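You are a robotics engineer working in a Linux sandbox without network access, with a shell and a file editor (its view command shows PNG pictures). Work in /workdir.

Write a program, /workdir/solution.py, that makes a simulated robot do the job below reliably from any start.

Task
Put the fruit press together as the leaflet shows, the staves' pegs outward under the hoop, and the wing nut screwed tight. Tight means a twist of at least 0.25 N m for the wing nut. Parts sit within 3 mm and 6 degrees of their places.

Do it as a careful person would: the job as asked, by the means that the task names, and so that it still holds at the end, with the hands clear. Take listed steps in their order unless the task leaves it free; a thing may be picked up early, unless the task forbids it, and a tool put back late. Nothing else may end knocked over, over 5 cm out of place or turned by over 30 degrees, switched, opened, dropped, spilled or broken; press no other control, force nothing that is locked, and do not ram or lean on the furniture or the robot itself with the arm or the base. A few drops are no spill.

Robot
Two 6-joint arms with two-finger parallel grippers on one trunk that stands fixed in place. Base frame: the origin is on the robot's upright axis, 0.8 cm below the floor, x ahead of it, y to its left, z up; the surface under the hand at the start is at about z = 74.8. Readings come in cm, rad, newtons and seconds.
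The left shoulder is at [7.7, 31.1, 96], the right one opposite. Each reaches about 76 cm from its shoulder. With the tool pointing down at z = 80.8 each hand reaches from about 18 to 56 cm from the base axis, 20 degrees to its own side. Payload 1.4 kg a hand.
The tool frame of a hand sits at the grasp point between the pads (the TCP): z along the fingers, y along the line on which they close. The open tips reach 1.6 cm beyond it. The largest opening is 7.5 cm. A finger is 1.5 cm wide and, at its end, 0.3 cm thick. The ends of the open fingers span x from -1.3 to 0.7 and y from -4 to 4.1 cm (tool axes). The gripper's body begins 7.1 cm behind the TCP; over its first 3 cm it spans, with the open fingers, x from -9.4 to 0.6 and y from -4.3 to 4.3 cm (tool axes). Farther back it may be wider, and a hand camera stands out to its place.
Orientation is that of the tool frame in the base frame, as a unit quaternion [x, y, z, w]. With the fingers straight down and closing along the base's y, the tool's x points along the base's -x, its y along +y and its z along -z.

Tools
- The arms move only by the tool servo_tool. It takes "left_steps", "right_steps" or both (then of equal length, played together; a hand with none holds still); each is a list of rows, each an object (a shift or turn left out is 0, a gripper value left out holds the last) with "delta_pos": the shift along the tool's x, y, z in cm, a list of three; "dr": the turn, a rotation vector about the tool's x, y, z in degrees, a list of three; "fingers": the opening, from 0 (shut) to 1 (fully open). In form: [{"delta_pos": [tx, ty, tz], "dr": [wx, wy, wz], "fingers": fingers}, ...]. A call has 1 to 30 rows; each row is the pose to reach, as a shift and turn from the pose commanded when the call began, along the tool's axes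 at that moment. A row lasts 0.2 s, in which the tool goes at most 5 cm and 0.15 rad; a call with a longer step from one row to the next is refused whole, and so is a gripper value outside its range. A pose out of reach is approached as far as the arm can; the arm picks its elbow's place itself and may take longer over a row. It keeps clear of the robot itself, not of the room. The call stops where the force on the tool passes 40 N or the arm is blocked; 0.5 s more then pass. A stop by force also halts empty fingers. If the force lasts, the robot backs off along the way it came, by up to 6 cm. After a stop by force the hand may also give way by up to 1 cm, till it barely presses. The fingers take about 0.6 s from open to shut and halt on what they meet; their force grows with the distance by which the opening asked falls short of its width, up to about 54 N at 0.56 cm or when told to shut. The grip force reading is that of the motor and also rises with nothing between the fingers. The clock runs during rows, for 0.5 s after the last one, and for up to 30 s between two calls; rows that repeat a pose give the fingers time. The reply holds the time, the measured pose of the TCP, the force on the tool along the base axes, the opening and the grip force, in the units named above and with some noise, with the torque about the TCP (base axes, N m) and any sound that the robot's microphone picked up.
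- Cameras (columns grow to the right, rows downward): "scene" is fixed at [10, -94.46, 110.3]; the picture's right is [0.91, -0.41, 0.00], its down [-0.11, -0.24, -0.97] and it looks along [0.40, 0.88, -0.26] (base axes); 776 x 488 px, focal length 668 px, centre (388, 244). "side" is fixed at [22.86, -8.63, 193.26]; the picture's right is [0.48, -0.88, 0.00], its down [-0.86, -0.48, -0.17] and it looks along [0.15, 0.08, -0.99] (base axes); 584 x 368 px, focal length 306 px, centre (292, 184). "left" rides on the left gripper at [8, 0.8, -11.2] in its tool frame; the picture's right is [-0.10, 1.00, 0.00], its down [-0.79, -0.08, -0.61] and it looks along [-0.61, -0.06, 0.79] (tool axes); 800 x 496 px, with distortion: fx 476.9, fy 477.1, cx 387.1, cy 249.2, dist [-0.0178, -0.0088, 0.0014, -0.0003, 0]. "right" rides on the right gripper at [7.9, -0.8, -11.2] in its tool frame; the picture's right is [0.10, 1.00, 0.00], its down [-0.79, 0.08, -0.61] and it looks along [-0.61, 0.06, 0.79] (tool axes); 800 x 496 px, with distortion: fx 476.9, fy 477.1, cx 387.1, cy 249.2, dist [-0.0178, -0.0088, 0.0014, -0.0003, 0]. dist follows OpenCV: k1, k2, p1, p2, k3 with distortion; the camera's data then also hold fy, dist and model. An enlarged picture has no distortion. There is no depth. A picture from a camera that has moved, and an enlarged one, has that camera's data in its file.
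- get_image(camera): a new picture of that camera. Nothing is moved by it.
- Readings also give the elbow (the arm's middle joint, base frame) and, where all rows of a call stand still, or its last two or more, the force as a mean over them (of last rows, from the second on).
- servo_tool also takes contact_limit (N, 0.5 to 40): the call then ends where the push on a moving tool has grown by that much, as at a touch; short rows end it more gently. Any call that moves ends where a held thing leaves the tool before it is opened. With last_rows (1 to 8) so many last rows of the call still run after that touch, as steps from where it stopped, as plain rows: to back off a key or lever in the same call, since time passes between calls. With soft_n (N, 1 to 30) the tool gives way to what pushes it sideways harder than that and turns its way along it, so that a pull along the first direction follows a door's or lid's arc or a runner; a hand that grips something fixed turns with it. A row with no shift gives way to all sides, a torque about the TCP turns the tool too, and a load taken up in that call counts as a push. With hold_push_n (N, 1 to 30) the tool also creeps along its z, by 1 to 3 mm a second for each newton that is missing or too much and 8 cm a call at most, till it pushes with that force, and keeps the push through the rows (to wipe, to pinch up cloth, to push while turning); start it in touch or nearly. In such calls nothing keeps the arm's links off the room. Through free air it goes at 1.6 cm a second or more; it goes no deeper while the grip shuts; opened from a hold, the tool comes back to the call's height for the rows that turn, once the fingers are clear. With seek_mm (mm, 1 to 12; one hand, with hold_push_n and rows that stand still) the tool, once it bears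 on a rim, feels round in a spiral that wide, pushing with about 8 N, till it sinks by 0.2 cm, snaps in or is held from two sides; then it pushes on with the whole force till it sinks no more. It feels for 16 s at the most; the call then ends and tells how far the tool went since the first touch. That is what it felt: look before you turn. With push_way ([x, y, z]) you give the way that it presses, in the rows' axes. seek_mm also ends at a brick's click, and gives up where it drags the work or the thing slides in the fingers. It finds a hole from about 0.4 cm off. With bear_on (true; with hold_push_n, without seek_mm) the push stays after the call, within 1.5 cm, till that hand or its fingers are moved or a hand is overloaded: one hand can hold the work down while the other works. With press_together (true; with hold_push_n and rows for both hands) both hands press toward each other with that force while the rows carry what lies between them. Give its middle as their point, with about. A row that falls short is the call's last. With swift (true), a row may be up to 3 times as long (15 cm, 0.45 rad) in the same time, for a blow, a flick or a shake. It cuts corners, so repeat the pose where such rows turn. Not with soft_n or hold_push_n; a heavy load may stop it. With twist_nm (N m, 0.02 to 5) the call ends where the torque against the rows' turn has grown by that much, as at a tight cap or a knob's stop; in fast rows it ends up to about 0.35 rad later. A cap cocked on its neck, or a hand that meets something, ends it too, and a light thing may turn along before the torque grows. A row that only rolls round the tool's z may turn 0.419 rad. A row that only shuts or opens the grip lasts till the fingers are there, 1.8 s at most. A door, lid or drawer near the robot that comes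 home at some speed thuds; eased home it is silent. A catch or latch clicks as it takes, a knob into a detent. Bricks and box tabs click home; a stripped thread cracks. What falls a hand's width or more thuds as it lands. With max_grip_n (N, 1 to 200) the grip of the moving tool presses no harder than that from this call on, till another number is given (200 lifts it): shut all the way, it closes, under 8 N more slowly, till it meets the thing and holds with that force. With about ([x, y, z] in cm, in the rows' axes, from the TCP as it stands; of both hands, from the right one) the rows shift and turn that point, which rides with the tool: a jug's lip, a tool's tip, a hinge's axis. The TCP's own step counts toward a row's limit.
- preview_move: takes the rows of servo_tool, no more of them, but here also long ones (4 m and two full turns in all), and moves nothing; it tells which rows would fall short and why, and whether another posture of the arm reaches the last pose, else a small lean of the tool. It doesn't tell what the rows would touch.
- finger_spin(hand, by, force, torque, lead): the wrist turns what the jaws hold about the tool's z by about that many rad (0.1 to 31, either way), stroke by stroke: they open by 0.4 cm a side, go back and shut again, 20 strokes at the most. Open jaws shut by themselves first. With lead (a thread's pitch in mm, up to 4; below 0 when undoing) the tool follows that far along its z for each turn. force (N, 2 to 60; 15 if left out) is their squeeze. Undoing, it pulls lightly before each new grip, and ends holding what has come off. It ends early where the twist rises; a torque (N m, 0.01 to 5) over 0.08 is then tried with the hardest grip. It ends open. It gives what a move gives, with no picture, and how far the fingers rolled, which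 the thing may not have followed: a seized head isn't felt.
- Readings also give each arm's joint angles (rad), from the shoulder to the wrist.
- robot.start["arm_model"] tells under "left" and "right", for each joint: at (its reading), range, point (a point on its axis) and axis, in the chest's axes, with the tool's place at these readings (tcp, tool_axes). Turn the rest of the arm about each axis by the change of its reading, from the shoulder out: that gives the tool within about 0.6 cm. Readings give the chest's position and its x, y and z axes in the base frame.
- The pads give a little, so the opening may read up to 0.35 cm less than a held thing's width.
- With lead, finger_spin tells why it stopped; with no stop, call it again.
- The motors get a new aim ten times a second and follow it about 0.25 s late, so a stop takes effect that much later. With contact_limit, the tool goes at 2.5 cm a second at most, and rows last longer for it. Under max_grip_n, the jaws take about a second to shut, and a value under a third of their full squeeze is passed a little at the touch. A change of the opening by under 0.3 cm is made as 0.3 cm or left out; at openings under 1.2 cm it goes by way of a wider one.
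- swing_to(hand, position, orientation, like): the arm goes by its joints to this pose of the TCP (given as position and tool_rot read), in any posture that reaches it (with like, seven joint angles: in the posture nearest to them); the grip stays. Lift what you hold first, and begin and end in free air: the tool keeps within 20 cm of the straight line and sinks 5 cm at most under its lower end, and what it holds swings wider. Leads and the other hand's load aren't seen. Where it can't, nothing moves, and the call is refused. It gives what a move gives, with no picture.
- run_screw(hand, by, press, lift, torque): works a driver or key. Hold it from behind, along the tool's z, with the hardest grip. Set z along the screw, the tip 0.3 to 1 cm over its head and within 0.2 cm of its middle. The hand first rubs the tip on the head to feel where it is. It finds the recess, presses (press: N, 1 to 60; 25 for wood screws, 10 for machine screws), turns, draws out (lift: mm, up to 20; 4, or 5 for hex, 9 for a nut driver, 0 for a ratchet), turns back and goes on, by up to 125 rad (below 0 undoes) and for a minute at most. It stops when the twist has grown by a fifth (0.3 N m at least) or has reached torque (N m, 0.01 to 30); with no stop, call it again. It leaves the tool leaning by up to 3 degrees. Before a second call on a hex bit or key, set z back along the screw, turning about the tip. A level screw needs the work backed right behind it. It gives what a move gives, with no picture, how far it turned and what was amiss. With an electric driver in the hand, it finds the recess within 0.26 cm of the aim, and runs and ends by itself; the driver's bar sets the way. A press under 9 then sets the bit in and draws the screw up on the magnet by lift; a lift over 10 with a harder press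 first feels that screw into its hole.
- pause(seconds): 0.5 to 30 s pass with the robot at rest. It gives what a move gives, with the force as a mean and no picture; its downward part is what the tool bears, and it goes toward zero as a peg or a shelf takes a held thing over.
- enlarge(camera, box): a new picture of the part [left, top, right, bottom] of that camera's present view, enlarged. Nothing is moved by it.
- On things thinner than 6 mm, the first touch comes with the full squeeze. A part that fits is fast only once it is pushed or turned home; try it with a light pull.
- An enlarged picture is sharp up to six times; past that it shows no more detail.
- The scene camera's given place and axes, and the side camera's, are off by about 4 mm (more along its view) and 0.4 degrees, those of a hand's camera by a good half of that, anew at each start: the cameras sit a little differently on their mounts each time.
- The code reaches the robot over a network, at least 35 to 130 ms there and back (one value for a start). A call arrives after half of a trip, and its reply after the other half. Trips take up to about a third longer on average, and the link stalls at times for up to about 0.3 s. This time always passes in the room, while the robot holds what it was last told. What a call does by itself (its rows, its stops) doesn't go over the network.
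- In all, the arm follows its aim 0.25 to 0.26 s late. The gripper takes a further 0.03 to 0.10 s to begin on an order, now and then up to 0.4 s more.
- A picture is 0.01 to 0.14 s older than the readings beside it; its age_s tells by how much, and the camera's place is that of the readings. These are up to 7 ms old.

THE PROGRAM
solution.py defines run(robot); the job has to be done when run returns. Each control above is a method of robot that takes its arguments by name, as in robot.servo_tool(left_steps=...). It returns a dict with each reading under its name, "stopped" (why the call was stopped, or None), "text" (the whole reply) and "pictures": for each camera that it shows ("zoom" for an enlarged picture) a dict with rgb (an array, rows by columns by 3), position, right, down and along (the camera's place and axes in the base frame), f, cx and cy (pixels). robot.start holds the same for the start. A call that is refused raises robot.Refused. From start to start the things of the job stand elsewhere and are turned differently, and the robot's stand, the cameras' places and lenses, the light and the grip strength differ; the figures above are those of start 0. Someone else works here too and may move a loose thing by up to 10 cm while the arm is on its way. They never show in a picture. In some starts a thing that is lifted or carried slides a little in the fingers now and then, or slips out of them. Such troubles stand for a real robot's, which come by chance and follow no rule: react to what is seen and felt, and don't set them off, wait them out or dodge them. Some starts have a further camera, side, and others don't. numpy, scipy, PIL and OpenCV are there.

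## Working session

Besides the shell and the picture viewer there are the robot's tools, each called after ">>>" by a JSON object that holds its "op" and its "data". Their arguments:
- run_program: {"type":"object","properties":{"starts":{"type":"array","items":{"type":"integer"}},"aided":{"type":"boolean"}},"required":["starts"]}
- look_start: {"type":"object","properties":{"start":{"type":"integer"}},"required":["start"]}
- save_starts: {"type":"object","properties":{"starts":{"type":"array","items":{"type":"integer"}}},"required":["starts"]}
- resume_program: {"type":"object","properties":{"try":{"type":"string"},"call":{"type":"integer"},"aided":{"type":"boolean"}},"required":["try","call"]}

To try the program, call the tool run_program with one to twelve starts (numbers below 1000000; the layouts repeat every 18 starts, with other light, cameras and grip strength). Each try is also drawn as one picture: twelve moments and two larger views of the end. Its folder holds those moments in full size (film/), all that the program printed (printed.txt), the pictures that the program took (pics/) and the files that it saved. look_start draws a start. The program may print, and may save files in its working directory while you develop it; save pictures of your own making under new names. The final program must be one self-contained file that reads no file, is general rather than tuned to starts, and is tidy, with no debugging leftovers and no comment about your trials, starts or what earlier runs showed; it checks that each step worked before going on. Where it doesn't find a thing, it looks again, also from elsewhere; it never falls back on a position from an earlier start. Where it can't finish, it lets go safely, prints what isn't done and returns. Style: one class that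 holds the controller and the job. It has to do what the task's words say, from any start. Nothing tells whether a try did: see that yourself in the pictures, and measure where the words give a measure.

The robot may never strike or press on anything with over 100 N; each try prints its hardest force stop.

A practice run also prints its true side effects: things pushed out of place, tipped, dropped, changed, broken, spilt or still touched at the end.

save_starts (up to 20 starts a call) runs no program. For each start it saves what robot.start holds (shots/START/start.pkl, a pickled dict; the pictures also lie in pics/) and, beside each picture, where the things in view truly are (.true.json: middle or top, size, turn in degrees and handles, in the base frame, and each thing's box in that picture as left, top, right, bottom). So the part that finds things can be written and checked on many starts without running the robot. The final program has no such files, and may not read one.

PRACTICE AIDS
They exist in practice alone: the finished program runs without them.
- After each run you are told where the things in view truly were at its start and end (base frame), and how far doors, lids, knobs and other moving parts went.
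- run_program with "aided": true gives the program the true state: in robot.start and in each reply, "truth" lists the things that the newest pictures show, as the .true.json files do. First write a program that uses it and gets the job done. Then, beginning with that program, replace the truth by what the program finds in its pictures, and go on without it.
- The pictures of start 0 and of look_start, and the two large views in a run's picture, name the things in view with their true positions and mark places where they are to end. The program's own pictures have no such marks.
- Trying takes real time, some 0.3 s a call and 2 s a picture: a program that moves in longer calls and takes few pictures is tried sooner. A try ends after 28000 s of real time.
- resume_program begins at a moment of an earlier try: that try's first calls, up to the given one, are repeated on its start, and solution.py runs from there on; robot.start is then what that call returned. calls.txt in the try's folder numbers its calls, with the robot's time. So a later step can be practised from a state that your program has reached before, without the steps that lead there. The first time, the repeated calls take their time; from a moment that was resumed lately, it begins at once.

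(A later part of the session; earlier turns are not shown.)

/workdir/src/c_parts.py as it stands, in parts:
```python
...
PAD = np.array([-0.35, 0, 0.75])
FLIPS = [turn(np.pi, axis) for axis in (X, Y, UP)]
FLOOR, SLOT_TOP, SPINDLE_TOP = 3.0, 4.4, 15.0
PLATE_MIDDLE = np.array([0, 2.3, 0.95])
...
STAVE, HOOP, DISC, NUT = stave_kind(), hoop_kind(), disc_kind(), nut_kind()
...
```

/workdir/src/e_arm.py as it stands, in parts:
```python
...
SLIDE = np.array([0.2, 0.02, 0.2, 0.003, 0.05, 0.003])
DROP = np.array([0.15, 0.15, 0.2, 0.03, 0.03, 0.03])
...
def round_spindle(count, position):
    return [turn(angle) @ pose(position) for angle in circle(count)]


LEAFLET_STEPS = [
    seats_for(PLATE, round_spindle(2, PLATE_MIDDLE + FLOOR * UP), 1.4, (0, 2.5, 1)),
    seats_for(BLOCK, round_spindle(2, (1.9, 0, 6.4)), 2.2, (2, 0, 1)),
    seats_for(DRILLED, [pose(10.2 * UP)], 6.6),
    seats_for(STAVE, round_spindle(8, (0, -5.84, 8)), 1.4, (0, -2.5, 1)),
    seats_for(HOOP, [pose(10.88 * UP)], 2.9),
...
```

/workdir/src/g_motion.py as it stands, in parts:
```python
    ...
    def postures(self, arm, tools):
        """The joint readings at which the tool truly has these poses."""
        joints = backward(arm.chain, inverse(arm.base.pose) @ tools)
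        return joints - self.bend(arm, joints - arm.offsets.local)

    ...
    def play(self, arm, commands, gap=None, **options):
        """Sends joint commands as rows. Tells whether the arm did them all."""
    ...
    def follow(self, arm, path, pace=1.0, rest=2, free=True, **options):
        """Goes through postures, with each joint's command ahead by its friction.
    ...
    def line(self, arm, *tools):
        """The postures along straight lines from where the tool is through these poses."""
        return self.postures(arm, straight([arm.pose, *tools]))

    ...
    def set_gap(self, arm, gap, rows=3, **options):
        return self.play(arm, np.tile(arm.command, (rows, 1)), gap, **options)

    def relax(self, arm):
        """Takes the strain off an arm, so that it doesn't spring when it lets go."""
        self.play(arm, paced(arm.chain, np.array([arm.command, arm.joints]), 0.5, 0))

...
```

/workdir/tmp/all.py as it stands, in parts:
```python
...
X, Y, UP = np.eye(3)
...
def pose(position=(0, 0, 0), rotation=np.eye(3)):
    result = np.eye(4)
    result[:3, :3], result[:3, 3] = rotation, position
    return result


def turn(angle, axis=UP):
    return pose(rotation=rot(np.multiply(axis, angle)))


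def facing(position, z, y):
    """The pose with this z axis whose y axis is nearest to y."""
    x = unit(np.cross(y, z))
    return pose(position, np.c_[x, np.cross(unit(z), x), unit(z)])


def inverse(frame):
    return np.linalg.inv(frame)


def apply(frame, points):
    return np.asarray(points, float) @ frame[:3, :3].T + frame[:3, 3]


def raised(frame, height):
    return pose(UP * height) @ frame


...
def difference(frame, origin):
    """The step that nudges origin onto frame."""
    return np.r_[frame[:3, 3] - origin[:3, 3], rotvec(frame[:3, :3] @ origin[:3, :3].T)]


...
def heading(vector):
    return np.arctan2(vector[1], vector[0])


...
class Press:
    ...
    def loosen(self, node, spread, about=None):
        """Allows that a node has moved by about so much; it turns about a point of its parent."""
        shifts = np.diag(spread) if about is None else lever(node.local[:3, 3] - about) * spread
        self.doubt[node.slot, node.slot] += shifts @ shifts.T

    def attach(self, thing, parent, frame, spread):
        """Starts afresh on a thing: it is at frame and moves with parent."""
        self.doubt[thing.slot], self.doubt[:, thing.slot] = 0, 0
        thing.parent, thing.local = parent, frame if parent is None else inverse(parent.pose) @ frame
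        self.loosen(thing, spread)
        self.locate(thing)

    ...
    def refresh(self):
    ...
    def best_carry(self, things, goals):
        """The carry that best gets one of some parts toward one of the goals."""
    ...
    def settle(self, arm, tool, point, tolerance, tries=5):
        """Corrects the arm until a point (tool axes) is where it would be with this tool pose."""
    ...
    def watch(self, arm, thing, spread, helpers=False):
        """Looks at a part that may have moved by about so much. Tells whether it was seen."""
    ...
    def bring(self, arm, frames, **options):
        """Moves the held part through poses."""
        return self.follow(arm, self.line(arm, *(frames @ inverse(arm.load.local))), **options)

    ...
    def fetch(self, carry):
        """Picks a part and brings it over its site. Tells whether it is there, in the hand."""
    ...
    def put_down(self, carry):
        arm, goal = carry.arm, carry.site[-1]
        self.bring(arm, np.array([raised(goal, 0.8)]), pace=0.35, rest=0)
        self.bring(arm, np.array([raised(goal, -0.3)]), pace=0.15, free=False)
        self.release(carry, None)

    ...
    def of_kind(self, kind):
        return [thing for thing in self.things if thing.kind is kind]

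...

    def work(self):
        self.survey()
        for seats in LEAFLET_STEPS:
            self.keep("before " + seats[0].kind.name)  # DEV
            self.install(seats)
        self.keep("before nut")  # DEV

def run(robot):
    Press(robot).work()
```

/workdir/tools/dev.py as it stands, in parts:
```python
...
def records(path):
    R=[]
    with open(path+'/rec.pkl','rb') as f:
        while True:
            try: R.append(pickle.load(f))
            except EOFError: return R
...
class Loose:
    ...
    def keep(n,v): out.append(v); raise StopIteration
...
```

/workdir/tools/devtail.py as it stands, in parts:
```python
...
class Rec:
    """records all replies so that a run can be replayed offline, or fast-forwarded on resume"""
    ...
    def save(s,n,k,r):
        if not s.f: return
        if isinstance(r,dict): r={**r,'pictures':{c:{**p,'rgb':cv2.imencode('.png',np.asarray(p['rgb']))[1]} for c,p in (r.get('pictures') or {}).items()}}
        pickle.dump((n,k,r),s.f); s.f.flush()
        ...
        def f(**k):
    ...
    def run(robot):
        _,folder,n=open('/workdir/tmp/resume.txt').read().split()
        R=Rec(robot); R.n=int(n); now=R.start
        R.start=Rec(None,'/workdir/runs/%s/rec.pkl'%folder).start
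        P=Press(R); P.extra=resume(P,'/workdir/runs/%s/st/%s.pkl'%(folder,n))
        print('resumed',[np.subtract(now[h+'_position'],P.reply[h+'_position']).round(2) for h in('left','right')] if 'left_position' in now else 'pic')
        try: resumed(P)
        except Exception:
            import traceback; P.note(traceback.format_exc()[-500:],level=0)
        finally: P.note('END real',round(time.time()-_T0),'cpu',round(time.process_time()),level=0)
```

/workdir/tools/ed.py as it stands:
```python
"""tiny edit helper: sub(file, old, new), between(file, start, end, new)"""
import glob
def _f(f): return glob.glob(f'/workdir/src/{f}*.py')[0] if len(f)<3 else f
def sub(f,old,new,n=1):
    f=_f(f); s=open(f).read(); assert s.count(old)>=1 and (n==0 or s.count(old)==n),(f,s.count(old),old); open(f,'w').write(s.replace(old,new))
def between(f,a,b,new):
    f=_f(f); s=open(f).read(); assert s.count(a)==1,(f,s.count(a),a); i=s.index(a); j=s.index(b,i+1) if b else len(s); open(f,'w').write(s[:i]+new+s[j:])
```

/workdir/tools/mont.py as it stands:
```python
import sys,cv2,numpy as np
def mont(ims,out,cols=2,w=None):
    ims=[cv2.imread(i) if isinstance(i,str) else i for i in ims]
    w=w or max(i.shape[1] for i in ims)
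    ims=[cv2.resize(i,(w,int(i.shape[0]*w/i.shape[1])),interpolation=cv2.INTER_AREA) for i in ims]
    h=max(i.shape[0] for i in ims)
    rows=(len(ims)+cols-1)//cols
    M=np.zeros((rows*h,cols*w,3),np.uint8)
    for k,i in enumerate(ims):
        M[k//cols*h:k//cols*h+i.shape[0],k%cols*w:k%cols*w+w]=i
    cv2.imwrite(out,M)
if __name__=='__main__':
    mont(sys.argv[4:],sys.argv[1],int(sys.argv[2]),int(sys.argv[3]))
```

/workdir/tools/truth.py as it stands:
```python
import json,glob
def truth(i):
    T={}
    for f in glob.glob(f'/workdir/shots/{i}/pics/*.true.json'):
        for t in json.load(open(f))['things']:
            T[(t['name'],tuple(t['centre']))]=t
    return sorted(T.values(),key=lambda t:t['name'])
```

```bash
cd /workdir && ./lg 015_start10 | grep "try\|down\|hand\|CHECK\|LEFT" | tail -42; cd runs/015_start10; python3 ../../tools/mont.py ../../tmp/a.jpg 3 560 dbg/063.jpg dbg/065.jpg dbg/069.jpg dbg/078.jpg dbg/079.jpg dbg/080.jpg
```

```text
[450|285|3]   try 0 aim [0. 0.] hover [-0.01  0.02  1.7 ] -> [ 0.06  0.01  0.43  0.13 -0.02 -0.03] [-0.6, 0.7, 0.6]
[451|286|3]   down [ 0.02  0.02  0.03  0.13 -0.02 -0.03] [1.0, 0.0, 3.4]
[456|292|6] LEFT [ 0.01 -0.03  0.03  0.04 -0.4   0.29]
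[456|292|6] CHECKPOINT before half plate 292
[456|292|6] CHECKPOINT before beech block 292
[456|292|6] CHECKPOINT before drilled block 292
[456|292|6] CHECKPOINT before stave 292
[475|303|9]   in hand [ 0.03  0.02 -0.04 -0.16  0.23  0.07]
[486|312|12]   try 0 aim [0. 0.] hover [-0.02  0.1   1.47] -> [-0.02  0.    0.46 -0.13  0.04  0.01] [4.1, -8.1, 0.4]
[488|313|12]   down [-0.18 -0.13 -0.03 -0.07 -0.19 -0.32] [2.1, -3.0, 5.9]
[493|319|15]   LEFT stave [ 0.01 -0.03  0.06  0.01  0.03 -0.21]
[514|330|18]   in hand [-0.03 -0.    0.03  0.1   0.22  0.11]
[526|339|21]   try 0 aim [0. 0.] hover [ 0.02 -0.23  1.86] -> [-0.05  0.03  0.64 -0.15  0.06  0.23] [-1.2, 0.0, 1.5]
[528|340|21]   down [-0.01 -0.12  0.01  0.21  0.17 -0.24] [0.4, -1.4, 4.3]
[533|346|24]   LEFT stave [ 0.04  0.03  0.05 -0.15 -0.01 -0.24]
[555|356|27]   in hand [ 0.09  0.01  0.1  -0.16  0.33  0.01]
[562|362|30]   try 0 aim [0. 0.] hover [-0.02 -0.04  1.82] -> [ 0.02  0.01  0.63 -0.06 -0.06  0.03] [-0.6, -0.7, 2.2]
[563|363|30]   down [ 0.06 -0.17  0.05  0.2  -0.15 -0.27] [0.3, 0.3, 4.1]
[568|369|33]   LEFT stave [-0.01 -0.01  0.03 -0.05  0.37  0.05]
[586|379|36]   in hand [ 0.03  0.01  0.03 -0.17  0.38 -0.06]
[616|397|40]   in hand [-0.04  0.    0.06 -0.06  0.08 -0.04]
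[627|406|43]   try 0 aim [0. 0.] hover [-0.08 -0.03  1.7 ] -> [-0.01  0.1   0.39  0.23  0.27  0.2 ] [0.6, -0.2, 2.8]
[629|407|43]   down [-0.08 -0.07 -0.08  0.21  0.33 -0.22] [0.7, -0.5, 4.3]
[634|413|46]   LEFT stave [-0.04 -0.02  0.04 -0.45  0.29  0.12]
[655|425|49]   in hand [-0.01 -0.    0.06  0.11 -0.18 -0.17]
[678|440|53]   in hand [-0.04 -0.    0.08  0.14  0.05 -0.01]
[690|449|56]   try 0 aim [0. 0.] hover [ 0.05 -0.04  1.72] -> [-0.    0.03  0.55 -0.02  0.07 -0.  ] [0.5, -0.4, 1.4]
[691|450|56]   down [ 0.04  0.    0.01 -0.23 -0.08  0.09] [1.6, -2.9, 5.6]
[696|456|59]   LEFT stave [ 0.06 -0.01  0.03  0.05 -0.27 -0.14]
[696|456|59] CHECKPOINT before hoop 456
[724|469|62]   in hand [ 0.28 -0.    0.08  0.83  0.3   0.2 ]
[734|477|65]   try 0 aim [0. 0.] hover [-0.05 -0.02  3.34] -> [ 0.07  0.11  2.41 -0.09  0.41 -0.25] [0.2, 0.1, 2.1]
[737|478|65]   down [-0.06 -0.08  0.45  0.22  0.4   0.4 ] [-2.6, -0.9, 4.4]
[749|487|68]   try 1 aim [-0.03 -0.04] hover [ 0.09 -0.06  3.07] -> [-0.    0.05  1.95 -0.37  0.03 -0.24] [-1.2, -1.7, 0.7]
[751|488|68]   down [-0.02 -0.03  0.25  0.06  0.26  0.4 ] [-1.8, 0.3, 4.0]
[755|494|71]   LEFT hoop [ 0.19 -0.02  0.12 -0.01  1.22 -0.42]
[755|494|71] CHECKPOINT before disc 494
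[777|504|74]   in hand [ 0.04 -0.01  0.06 -0.44 -0.54 -0.06]
[785|510|77]   try 0 aim [0. 0.] hover [0.03 0.   3.28] -> [-0.   -0.05  2.02  0.07 -0.18  0.04] [-0.7, 0.2, 0.3]
[787|511|77]   down [ 0.01 -0.04 -0.04  0.09 -0.17  0.01] [0.6, 2.3, 4.5]
[791|517|80]   LEFT disc [ 0.08 -0.02  0.01  0.31  0.13  0.48]
[791|517|80] CHECKPOINT before nut 517
```

View /workdir/tmp/a.jpg

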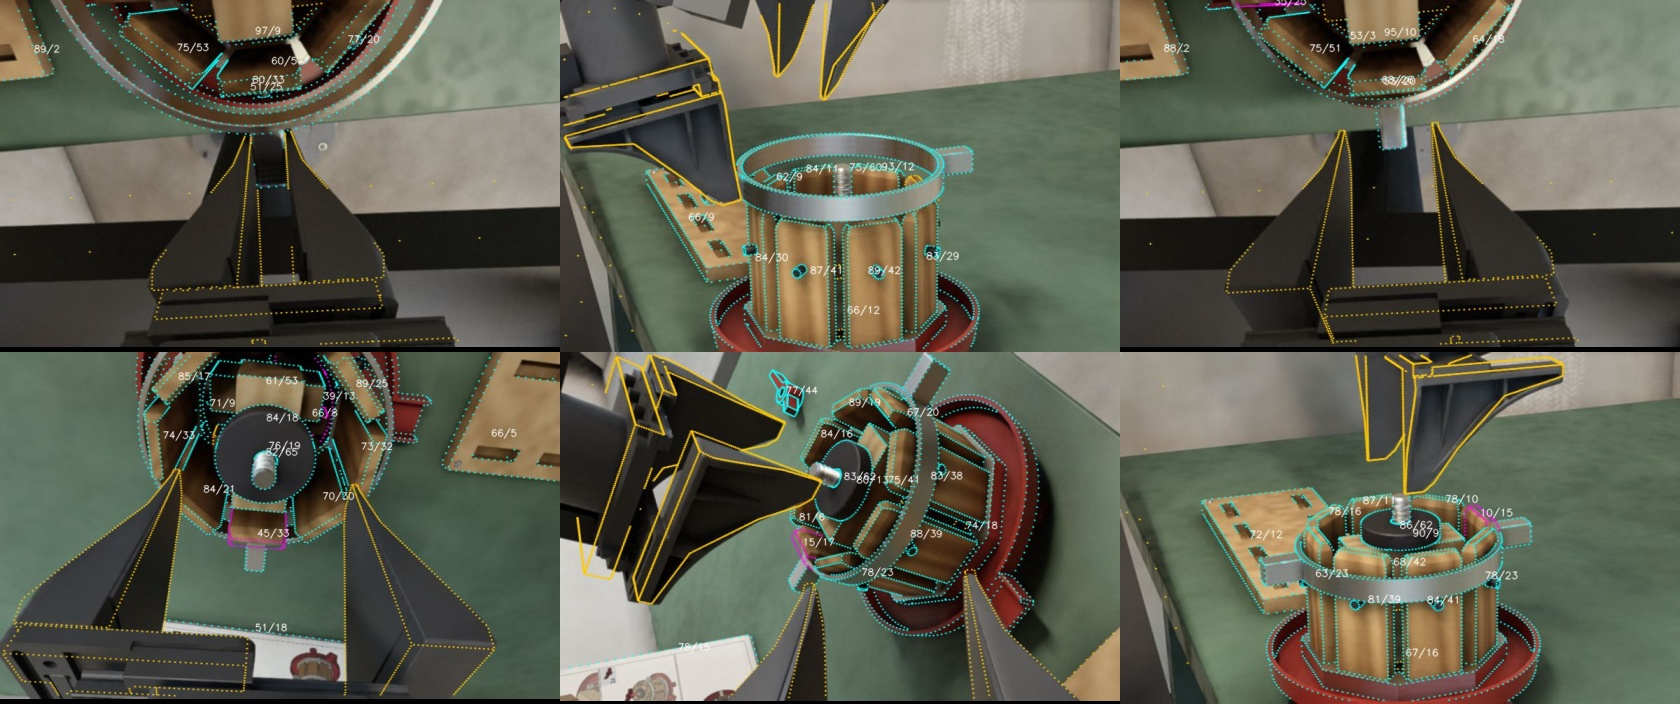

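```bash
cd /workdir && tail -2 runs/015_start10/calls.txt; cat > exp/r2.py <<'E'
def rel(P,t): return (difference(inverse(P.pan.pose)@t.pose,np.eye(4))*[1,1,1,57,57,57]).round(2)
def resumed(P):
    nut=P.of_kind(NUT)[0]; pan=P.pan
    for t in P.of_kind(STAVE): P.loosen(t,[.02,.02,.02,.03,.03,.01],t.local[:3,3]-4.5*UP)
    top=[pan.pose@f for f in round_spindle(12,16.5*UP)]
    c=P.best_carry([nut],[np.array([raised(f,2),f@turn(-2.2),f]) for f in top])
    assert P.fetch(c); arm=c.arm
    def show(tag): P.note(tag,rel(P,nut),'J6 %.2f lag %.3f'%(arm.joints[5],(arm.command-arm.joints)[5]),P.reply[arm.name+'_contact_force'],P.reply[arm.name+'_moment'],arm.gap,[l for l in P.reply['text'].splitlines() if 'sound' in l or 'hear' in l],level=0)
    G=c.site[-1]
    P.bring(arm,np.array([raised(G,.7)]),pace=.3); P.watch(arm,nut,SLIDE/2,True)
    P.settle(arm,raised(G,.4)@inverse(nut.local),apply(nut.local,-1.5*UP),.08,5); show('hover')
    P.keep('nut hover',c)
    P.bring(arm,np.array([raised(G,-.7)]),pace=.12,free=False); show('down')
    P.watch(arm,nut,SLIDE/2,True); show('seen')
    for k in range(int((1.75-arm.joints[5])/.5)):
        F=pan.pose@turn(heading((inverse(pan.pose)@nut.pose)[:,0]))@pose(UP*(rel(P,nut)[2]-.3))
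        P.bring(arm,np.array([F@turn(-a) for a in (.1,.3,.5)]),pace=.5,free=False); show('turn')
    P.watch(arm,nut,SLIDE/2,True); show('seen')
    P.keep('nut turned',c)
    P.bring(arm,np.array([raised(nut.pose,.6)]),pace=.12,free=False); show('pull')
E
./res 015_start10 517 exp/r2.py
```

```text
516 791.8 s enlarge
517 791.9 s enlarge
1903 lines
```

>>> {"op": "resume_program", "data": {"try": "015_start10", "call": 517}}

```text
start 10: the program crashed; ended at 791 s after 0 calls; force stops 0; side effects: none; picture: runs/016_start10/film.png
truly, at the start (base frame, cm): press pan middle [34.2, -2.6, 81.0], turned -177.0 degrees; oak stave middle [28.2, 44.9, 78.5], turned 176.0 degrees; oak stave middle [45.2, 44.3, 78.5], turned 104.0 degrees; oak stave middle [47.4, 5.9, 78.5], turned -52.0 degrees; oak stave middle [24.1, 24.8, 78.5], turned 8.0 degrees; oak stave middle [37.5, 49.9, 78.5], turned 98.0 degrees; oak stave middle [60.2, 7.3, 78.5], turned -53.0 degrees; oak stave middle [25.1, 37.5, 78.5], turned 72.0 degrees; oak stave middle [21.2, 30.1, 78.5], turned -128.0 degrees; steel hoop middle [50.9, 22.8, 74.3], turned -102.0 degrees; half plate middle [33.8, -28.8, 75.3], turned -33.0 degrees; beech block middle [54.9, -15.3, 75.5], turned -20.0 degrees; half plate middle [33.5, -42.5, 75.3], turned -40.0 degrees; beech block middle [54.5, -5.8, 75.5], turned -53.0 degrees; drilled block middle [41.0, -18.5, 75.3], turned 19.0 degrees; iron disc middle [52.6, -30.8, 74.1], turned -91.0 degrees
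truly, at the end (base frame, cm): press pan middle [34.2, -2.6, 81.0], turned -177.0 degrees; oak stave middle [40.3, -3.3, 81.6], turned 93.0 degrees; oak stave middle [34.3, 1.9, 81.7], turned -176.0 degrees; oak stave middle [34.7, -9.9, 81.5], turned 3.0 degrees; oak stave middle [40.2, -7.0, 81.7], turned 49.0 degrees; oak stave middle [28.0, -4.3, 81.5], turned -87.0 degrees; oak stave middle [29.6, 0.3, 81.5], turned -132.0 degrees; oak stave middle [30.6, -8.7, 81.6], turned -23.0 degrees; oak stave middle [38.5, 0.8, 81.5], turned 138.0 degrees; steel hoop middle [36.7, -3.9, 84.6], turned 6.0 degrees; half plate middle [34.2, -1.4, 78.3], turned 3.0 degrees; beech block middle [36.2, -3.8, 79.9], turned 3.0 degrees; half plate middle [34.4, -6.3, 78.3], turned -177.0 degrees; beech block middle [32.4, -4.1, 79.9], turned 3.0 degrees; drilled block middle [34.3, -3.8, 83.7], turned 0.0 degrees; iron disc middle [34.3, -4.0, 86.1], turned -89.0 degrees
Traceback (most recent call last):
  File "solution.py", line 1878, in run
    P=Press(R); P.extra=resume(P,'/workdir/runs/%s/st/%s.pkl'%(folder,n))
  File "solution.py", line 990, in __init__
    self.arms = [self.make_arm("left", -1), self.make_arm("right", 1)]
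                                            ~~~~~~~~~~~~~^^^^^^^^^^^^
  File "solution.py", line 1024, in make_arm
    mount = inverse(self.reading(start, name)) @ camera_pose(start["pictures"][name])
                                                             ~~~~~~~~~~~~~~~~~^^^^^^
KeyError: 'right'
```

```bash
cd /workdir && cat > tmp/e.py <<'E'
from ed import *
sub('k','    def work(self):','''    # ------------------------------------------------------------ the wing nut

    def on_spindle(self, nut, angle=0.0, rise=0.0):
        """The nut's pose set straight on the spindle, screwed on by an angle and then raised."""
        local = inverse(self.pan.pose) @ nut.pose
        height = local[2, 3] - PITCH * angle / (2 * np.pi) + rise
        return self.pan.pose @ turn(heading(local[:, 0]) - angle) @ pose(UP * height)

    def stroke(self, arm, nut, angle, pace, **options):
        frames = [self.on_spindle(nut, part, -0.2) for part in np.linspace(0, angle, 14)[1:]]
        done = self.bring(arm, np.array(frames), pace=pace, free=False, **options)
        self.note("  stroke", round(angle, 2), (difference(inverse(self.pan.pose) @ nut.pose, np.eye(4)) * [1, 1, 1, 57, 57, 57]).round(2), "J6 %.2f" % arm.joints[5], self.reply[arm.name + "_contact_force"], self.reply[arm.name + "_moment"], arm.gap)  # DEV
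        return done

    def screw_nut(self):
        nut, pan = self.of_kind(NUT)[0], self.pan
        tops = [pan.pose @ frame for frame in round_spindle(12, (SPINDLE_TOP + 1.5) * UP)]
        while True:
            carry = self.best_carry([nut], [np.array([raised(f, 2), f @ turn(-2.2), f]) for f in tops])
            assert self.fetch(carry)
            if carry.goal is not None:
                break
            self.put_down(carry)
        arm, goal = carry.arm, carry.site[-1]
        self.bring(arm, np.array([raised(goal, 0.7)]), pace=0.3)
        self.watch(arm, nut, SLIDE / 2, True)
        self.settle(arm, raised(goal, 0.4) @ inverse(nut.local), apply(nut.local, -1.5 * UP), 0.08, 5)
        self.keep("nut hover", carry)  # DEV
        self.bring(arm, np.array([raised(goal, -0.7)]), pace=0.12, free=False)
        self.note("  down", (inverse(pan.pose) @ nut.pose)[:3, 3].round(2), self.reply[arm.name + "_contact_force"])  # DEV
        self.stroke(arm, nut, 1.6 - arm.joints[5], 0.6, twist_nm=0.4)
        grip = facing((0, 0, -0.1), -UP, Y) @ pose(-PAD)
        for _ in range(20):
            self.relax(arm)
            self.attach(nut, pan, nut.pose, DROP)
            arm.load = None
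            self.set_gap(arm, 5.5)
            self.follow(arm, self.line(arm, raised(arm.pose, 3.4)), pace=0.4, rest=0)
            tools = np.array([self.on_spindle(nut, 0, 3.4) @ twin @ grip for twin in NUT.twins])
            joints = self.postures(arm, tools)
            k = np.argmin(np.abs(joints[:, 5] + 0.35))
            nut.local = nut.local @ NUT.twins[k]
            self.refresh()
            back = arm.joints[5] - joints[k, 5]
            self.follow(arm, self.postures(arm, np.array([self.on_spindle(nut, a, 3.5) @ grip for a in np.linspace(back, 0, 14)])))
            self.watch(arm, nut, DROP, True)
            height = nut.local[2, 3]
            self.note("nut", (difference(nut.local, np.eye(4)) * [1, 1, 1, 57, 57, 57]).round(2), level=0)  # DEV
            tool = self.on_spindle(nut) @ grip
            self.follow(arm, self.line(arm, tool), pace=0.3)
            self.settle(arm, tool, PAD, 0.2, 2)
            self.set_gap(arm, 0)
            self.attach(nut, arm, self.on_spindle(nut), SLIDE / 4)
            arm.load = nut
            if not self.stroke(arm, nut, 1.6 - arm.joints[5], 0.9 if height > 15.1 else 0.3, twist_nm=0.25):
                break
        for _ in range(8):
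            self.play(arm, np.tile(arm.command + (0, 0, 0, 0, 0, 0.02), (3, 1)))
            self.note("  tighten", arm.joints[5].round(3), (arm.command - arm.joints)[5].round(3), self.reply[arm.name + "_contact_force"], self.reply[arm.name + "_moment"], level=0)  # DEV
            if abs(self.reply[arm.name + "_moment"][2]) > 0.7:
                break
        self.keep("tight")  # DEV

    def work(self):''')
sub('k','''        self.keep("before nut")  # DEV
''','''        self.keep("before nut")  # DEV
        self.screw_nut()
''')
sub('c','FLOOR, SLOT_TOP, SPINDLE_TOP = 3.0, 4.4, 15.0','FLOOR, SLOT_TOP, SPINDLE_TOP, PITCH = 3.0, 4.4, 15.0, 0.3')
sub('tools/devtail.py',"R.start=Rec(None,'/workdir/runs/%s/rec.pkl'%folder).start","R.start=Rec(None,'/workdir/runs/%s/rec.pkl'%folder).start; R.f.seek(0); R.f.truncate(); R.save('start',{},R.start)")
E
./py tmp/e.py; cat > exp/x4.py <<'E'
del LEAFLET_STEPS[3:5]
E
./res; ./build exp/x4.py
```

```text
1947 lines
1948 lines
```

>>> {"op": "run_program", "data": {"starts": [28,24]}}

```text
start 28: the program ran to its end; ended at 411 s after 264 calls; force stops 0; side effects: none; picture: runs/017_start28/film.png
truly, at the start (base frame, cm): press pan middle [34.2, -2.6, 81.5], turned -177.0 degrees; oak stave middle [28.2, 44.9, 79.0], turned 176.0 degrees; oak stave middle [45.2, 44.3, 79.0], turned 105.0 degrees; oak stave middle [47.4, 5.9, 79.0], turned -52.0 degrees; oak stave middle [24.1, 24.8, 79.0], turned 8.0 degrees; oak stave middle [37.5, 49.9, 79.0], turned 98.0 degrees; oak stave middle [60.1, 7.3, 79.0], turned -53.0 degrees; oak stave middle [25.1, 37.5, 79.0], turned 72.0 degrees; oak stave middle [21.2, 30.1, 79.0], turned -128.0 degrees; steel hoop middle [50.9, 22.8, 74.8], turned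 -102.0 degrees; half plate middle [33.8, -28.8, 75.8], turned -33.0 degrees; beech block middle [54.9, -15.3, 76.0], turned -20.0 degrees; half plate middle [33.6, -42.5, 75.8], turned -40.0 degrees; beech block middle [54.5, -5.8, 76.0], turned -53.0 degrees; drilled block middle [41.0, -18.4, 75.8], turned 19.0 degrees; iron disc middle [52.6, -30.8, 74.6], turned -91.0 degrees
truly, at the end (base frame, cm): press pan middle [34.2, -2.6, 81.5], turned -177.0 degrees; oak stave middle [28.2, 44.9, 79.0], turned 176.0 degrees; oak stave middle [45.2, 44.3, 79.0], turned 105.0 degrees; oak stave middle [47.4, 5.9, 79.0], turned -52.0 degrees; oak stave middle [24.1, 24.8, 79.0], turned 8.0 degrees; oak stave middle [37.5, 49.9, 79.0], turned 98.0 degrees; oak stave middle [60.1, 7.3, 79.0], turned -53.0 degrees; oak stave middle [25.1, 37.5, 79.0], turned 72.0 degrees; oak stave middle [21.2, 30.1, 79.0], turned -128.0 degrees; steel hoop middle [50.9, 22.8, 74.8], turned -102.0 degrees; half plate middle [34.2, -1.4, 78.8], turned 3.0 degrees; beech block middle [36.2, -3.8, 80.4], turned 3.0 degrees; half plate middle [34.5, -6.4, 78.8], turned -177.0 degrees; beech block middle [32.5, -3.9, 80.4], turned 4.0 degrees; drilled block middle [34.2, -3.9, 84.2], turned 3.0 degrees; iron disc middle [51.9, -26.1, 74.6], turned -88.0 degrees
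[102|60|61] plan half plate 6.2 [('r', [33.0, -29.0], 1, 1.4), ('r', [34.0, -2.0], 0, 1.4)]
[158|85|70]   LEFT half plate [ 0.05 -0.07 -0.04  0.47 -0.12 -0.47]
[158|85|70] plan half plate 9.2 [('r', [33.0, -43.0], 30, 1.4), ('r', [34.0, -6.0], 30, 1.4)]
[196|112|79]   LEFT half plate [-0.05  0.04 -0.04 -0.24  0.14 -0.12]
[196|112|79] plan beech block 10.1 [('r', [55.0, -15.0], 1, 2.2), ('r', [41.0, -30.0], 0, 2.2), ('r', [41.0, -30.0], 0, 2.2), ('r', [36.0, -4.0], 0, 2.2)]
[225|128|83] plan beech block 5.9 [('r', [41.0, -30.0], 1, 2.2), ('r', [36.0, -4.0], 0, 2.2)]
[251|149|92]   LEFT beech block [-0.06 -0.04 -0.03 -0.06 -0.02 -0.07]
[251|149|92] plan beech block 10.4 [('r', [54.0, -6.0], 10, 2.2), ('r', [41.0, -30.0], 10, 2.2), ('r', [41.0, -30.0], 0, 2.2), ('r', [32.0, -4.0], 0, 2.2)]
[278|166|96] plan beech block 6.0 [('r', [41.0, -30.0], 1, 2.2), ('r', [32.0, -4.0], 0, 2.2)]
[318|198|108]   LEFT beech block [ 0.24  0.14 -0.02  0.08 -0.08 -0.08]
[318|198|108] plan beech block 8.1 [('l', [32.0, -4.0], 0, 2.2), ('l', [32.0, -4.0], 0, 2.2)]
[356|228|120]   LEFT beech block [-0.06 -0.05 -0.02  0.52  0.42  0.36]
[356|228|120] plan drilled block 4.4 [('r', [41.0, -18.0], 0, 3.4), ('r', [34.0, -4.0], 0, 3.4)]
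[393|254|129]   LEFT drilled block [ 0.09  0.04 -0.01  0.15  0.09 -0.33]
[393|254|129] plan disc 5.8 [('r', [52.0, -31.0], 0, 5.4), ('r', [34.0, -4.0], 0, 5.4)]
[410|264|131] STOPPED stopped in row 5 (right hand): the held thing left the tool; the commanded pose is now the measured one [] [0.26 0.84 1.06 1.16 1.55 0.25]
[410|264|131] in run
    try: (experiment if 'experiment' in globals() else Press.work)(P)
         ~~~~~~~~~~~~~~~~~~~~~~~~~~~~~~~~~~~~~~~~~~~~~~~~~~~~~~~~~^^^
  File "solution.py", line 1868, in work
    self.install(seats)
    ~~~~~~~~~~~~^^^^^^^
  File "solution.py", line 1788, in install
    if not self.fetch(carry):
           ~~~~~~~~~~^^^^^^^
  File "solution.py", line 1712, in fetch
    raise Stuck(f"there is no free way for the {thing.kind.name}")
<run_path>.Stuck: there is no free way for the disc

[410|264|131] END real 416 cpu 44

start 24: the program ran to its end; ended at 27 s after 13 calls; force stops 0; side effects: none; picture: runs/017_start24/film.png
truly, at the start (base frame, cm): press pan middle [35.0, -1.5, 81.8], turned -17.0 degrees; oak stave middle [24.1, 22.1, 79.3], turned 81.0 degrees; oak stave middle [38.3, 46.0, 79.3], turned -40.0 degrees; oak stave middle [57.5, 4.0, 79.3], turned -78.0 degrees; oak stave middle [27.3, 32.5, 79.3], turned -51.0 degrees; oak stave middle [53.6, 20.1, 79.3], turned 132.0 degrees; oak stave middle [52.1, 11.2, 79.3], turned 118.0 degrees; oak stave middle [60.0, 14.9, 79.3], turned 46.0 degrees; oak stave middle [45.8, 18.7, 79.3], turned -130.0 degrees; steel hoop middle [56.6, 37.8, 75.1], turned -99.0 degrees; half plate middle [56.1, -7.0, 76.2], turned 39.0 degrees; beech block middle [31.7, -19.3, 76.3], turned 59.0 degrees; half plate middle [33.5, -35.5, 76.2], turned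 -61.0 degrees; beech block middle [51.3, -17.9, 76.3], turned -130.0 degrees; drilled block middle [47.0, -42.5, 76.1], turned -33.0 degrees; iron disc middle [60.3, -18.8, 74.9], turned 169.0 degrees
truly, at the end (base frame, cm): press pan middle [35.0, -1.5, 81.8], turned -17.0 degrees; oak stave middle [24.1, 22.1, 79.3], turned 81.0 degrees; oak stave middle [38.3, 46.0, 79.3], turned -40.0 degrees; oak stave middle [57.5, 4.0, 79.3], turned -78.0 degrees; oak stave middle [27.3, 32.5, 79.3], turned -51.0 degrees; oak stave middle [53.6, 20.1, 79.3], turned 132.0 degrees; oak stave middle [52.1, 11.2, 79.3], turned 118.0 degrees; oak stave middle [60.0, 14.9, 79.3], turned 46.0 degrees; oak stave middle [45.8, 18.7, 79.3], turned -130.0 degrees; steel hoop middle [56.6, 37.8, 75.1], turned -99.0 degrees; half plate middle [56.1, -7.0, 76.2], turned 39.0 degrees; beech block middle [31.7, -19.3, 76.3], turned 59.0 degrees; half plate middle [33.5, -35.5, 76.2], turned -61.0 degrees; beech block middle [51.3, -17.9, 76.3], turned -130.0 degrees; drilled block middle [47.0, -42.5, 76.1], turned -33.0 degrees; iron disc middle [60.3, -18.8, 74.9], turned 169.0 degrees
[26|13|7] ~~~^^^^^^^^^^^^^^^^^^^^^^^^^^^^^^^^^^^^^^^^^^^^^^^^^^^^^^^^^^^^
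  File "solution.py", line 1192, in clearance
    low, high = middles.min((0, 1)), middles.max((0, 1))
                ~~~~~~~~~~~^^^^^^^^
    return umr_minimum(a, axis, None, out, keepdims, initial, where)
ValueError: zero-size array to reduction operation minimum which has no identity

[26|13|7] END real 22 cpu 4
```

```bash
cd /workdir && cut -c1-170 runs/017_start24/log.txt | grep -v "follow \|route " | head -40; tail -22 runs/017_start28/log.txt | head -9 | cut -c1-150; cd runs/017_start24; python3 ../../tools/mont.py ../../tmp/a.jpg 4 420 dbg/00*.jpg; cd ../..; cat > tmp/t.py <<'E'
from dev import *
print(records('runs/017_start28')[-1][2]['text'][-700:])
E
cp tmp/a.jpg tmp/b.jpg; ./py tmp/t.py
```

```text
[0|0|0]   fingers left 0.67 [  7.83   0.69 -11.25]
[0|0|0]   fingers right 0.76 [  8.06  -0.87 -11.24]
[0|0|0]   guess pan [35.1  2.1  0.1] -17 [0. 0. 1.] 0.67 0.11
[0|0|0]   turn pan [0.1  0.07 0.07 0.05 0.07 0.08 0.08 0.07 0.09 0.08 0.08 0.07 0.09 0.07 0.09 0.07]
[0|0|0]   guess pan [35.7  2.9 -0.3] -18 [0. 0. 1.] 0.67 0.1
[0|0|0]   guess pan [35.3  2.2  0. ] 142 [-0. -0.  1.] 0.57 0.07
[0|0|0]   guess pan [34.2  1.   0.7] 147 [ 0. -0.  1.] 0.58 0.07
[0|0|0]   guess pan [35.7  2.8 -0.3] 108 [ 0. -0.  1.] 0.56 0.07
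[0|0|0]   guess pan [35.1  2.1  0.1] 95 [ 0. -0.  1.] 0.56 0.07
[0|0|0]   guess pan [34.5  1.3  0.5] 97 [0. 0. 1.] 0.53 0.06
[0|0|0]   guess pan [37.3 -2.  -0.1] 139 [0. 0. 1.] 0.31 -0.02
[0|0|0]   guess pan [99.7 53.2  0. ] -133 [-0.  0.  1.] 0.1 -0.14
[6|3|1]   fingers right 0.78 [  8.08  -0.79 -11.09]
[6|3|2]   turn pan [0.28 0.08 0.25 0.11 0.25 0.08 0.25 0.13 0.26 0.16 0.25 0.1  0.26 0.1  0.26 0.07]
[11|5|2]   fingers right 0.64 [  8.06  -0.79 -11.1 ]
[14|7|3]   fingers right 0.66 [  8.08  -0.77 -11.09]
[18|9|4]   fingers right 0.56 [  8.08  -0.78 -11.09]
[23|11|5]   fingers right 0.77 [  8.08  -0.77 -11.09]
[26|13|7] ~~~^^^^^^^^^^^^^^^^^^^^^^^^^^^^^^^^^^^^^^^^^^^^^^^^^^^^^^^^^^^^
  File "solution.py", line 1192, in clearance
    low, high = middles.min((0, 1)), middles.max((0, 1))
                ~~~~~~~~~~~^^^^^^^^
    return umr_minimum(a, axis, None, out, keepdims, initial, where)
ValueError: zero-size array to reduction operation minimum which has no identity

[26|13|7] END real 22 cpu 4
[403|259|130]    settle [ 0.17 -0.22  0.13] 0.3
[405|260|130]    follow right [-2.  0. -0. -2. -1.  0.] [  5.   2.   7. -18. -16.   0.] [ 0.06 -0.08 -0.01]
[406|261|130]   gripped 5.32 5.4 56.8
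[408|262|130]    follow right [ 0. 10. -1. -5.  0.  2.] [  6. -28. -20.  23. -13.   8.] [-0.    0.01 -0.42]
[408|263|131]   watch disc [[0.85, 0.64]]
[408|263|131]    route 0 0.0 2.17 [4.5 1.6]
[410|264|131] STOPPED stopped in row 5 (right hand): the held thing left the tool; the commanded pose is now the measured one [] [0.26 0.84 1.06 1.16 
[410|264|131]    follow right [-443.  302. -294.  -32.    8. -395.] [  6. -28.   7. -17. -16.  12.] [ 14.84 -13.67  -5.38]
[410|264|131] in run
.9
left_grasp_force: 0.0
left_joint angles: [-0.312, 0.208, 0.0, 2.079, 1.426, 0.524, -0.002]
left_elbow: [13.1, 32.27, 121.81]
right_position: [48.77, -17.23, 87.11]
right_tool_rot: [-0.005, 0.999, 0.021, 0.038]
right_contact_force: [0.4, 0.1, -0.2]
right_moment: [-0.01, -0.06, -0.01]
right_width: 0.0
right_grasp_force: 44.1
right_joint angles: [0.257, 0.845, 0.0, 1.051, 1.162, 1.548, 0.248]
right_elbow: [27.0, -24.49, 113.49]
right joints allow a turn about the tool's z of: [1.745, -2.269]
chest position: [-0.0, 0.01, 96.02]
chest axes: [[1.0, 0.0, 0.0], [0.0, 1.0, 0.0], [0.0, 0.0, 1.0]]
stopped in row 5 (right hand): the held thing left the tool; the commanded pose is now the measured one
```

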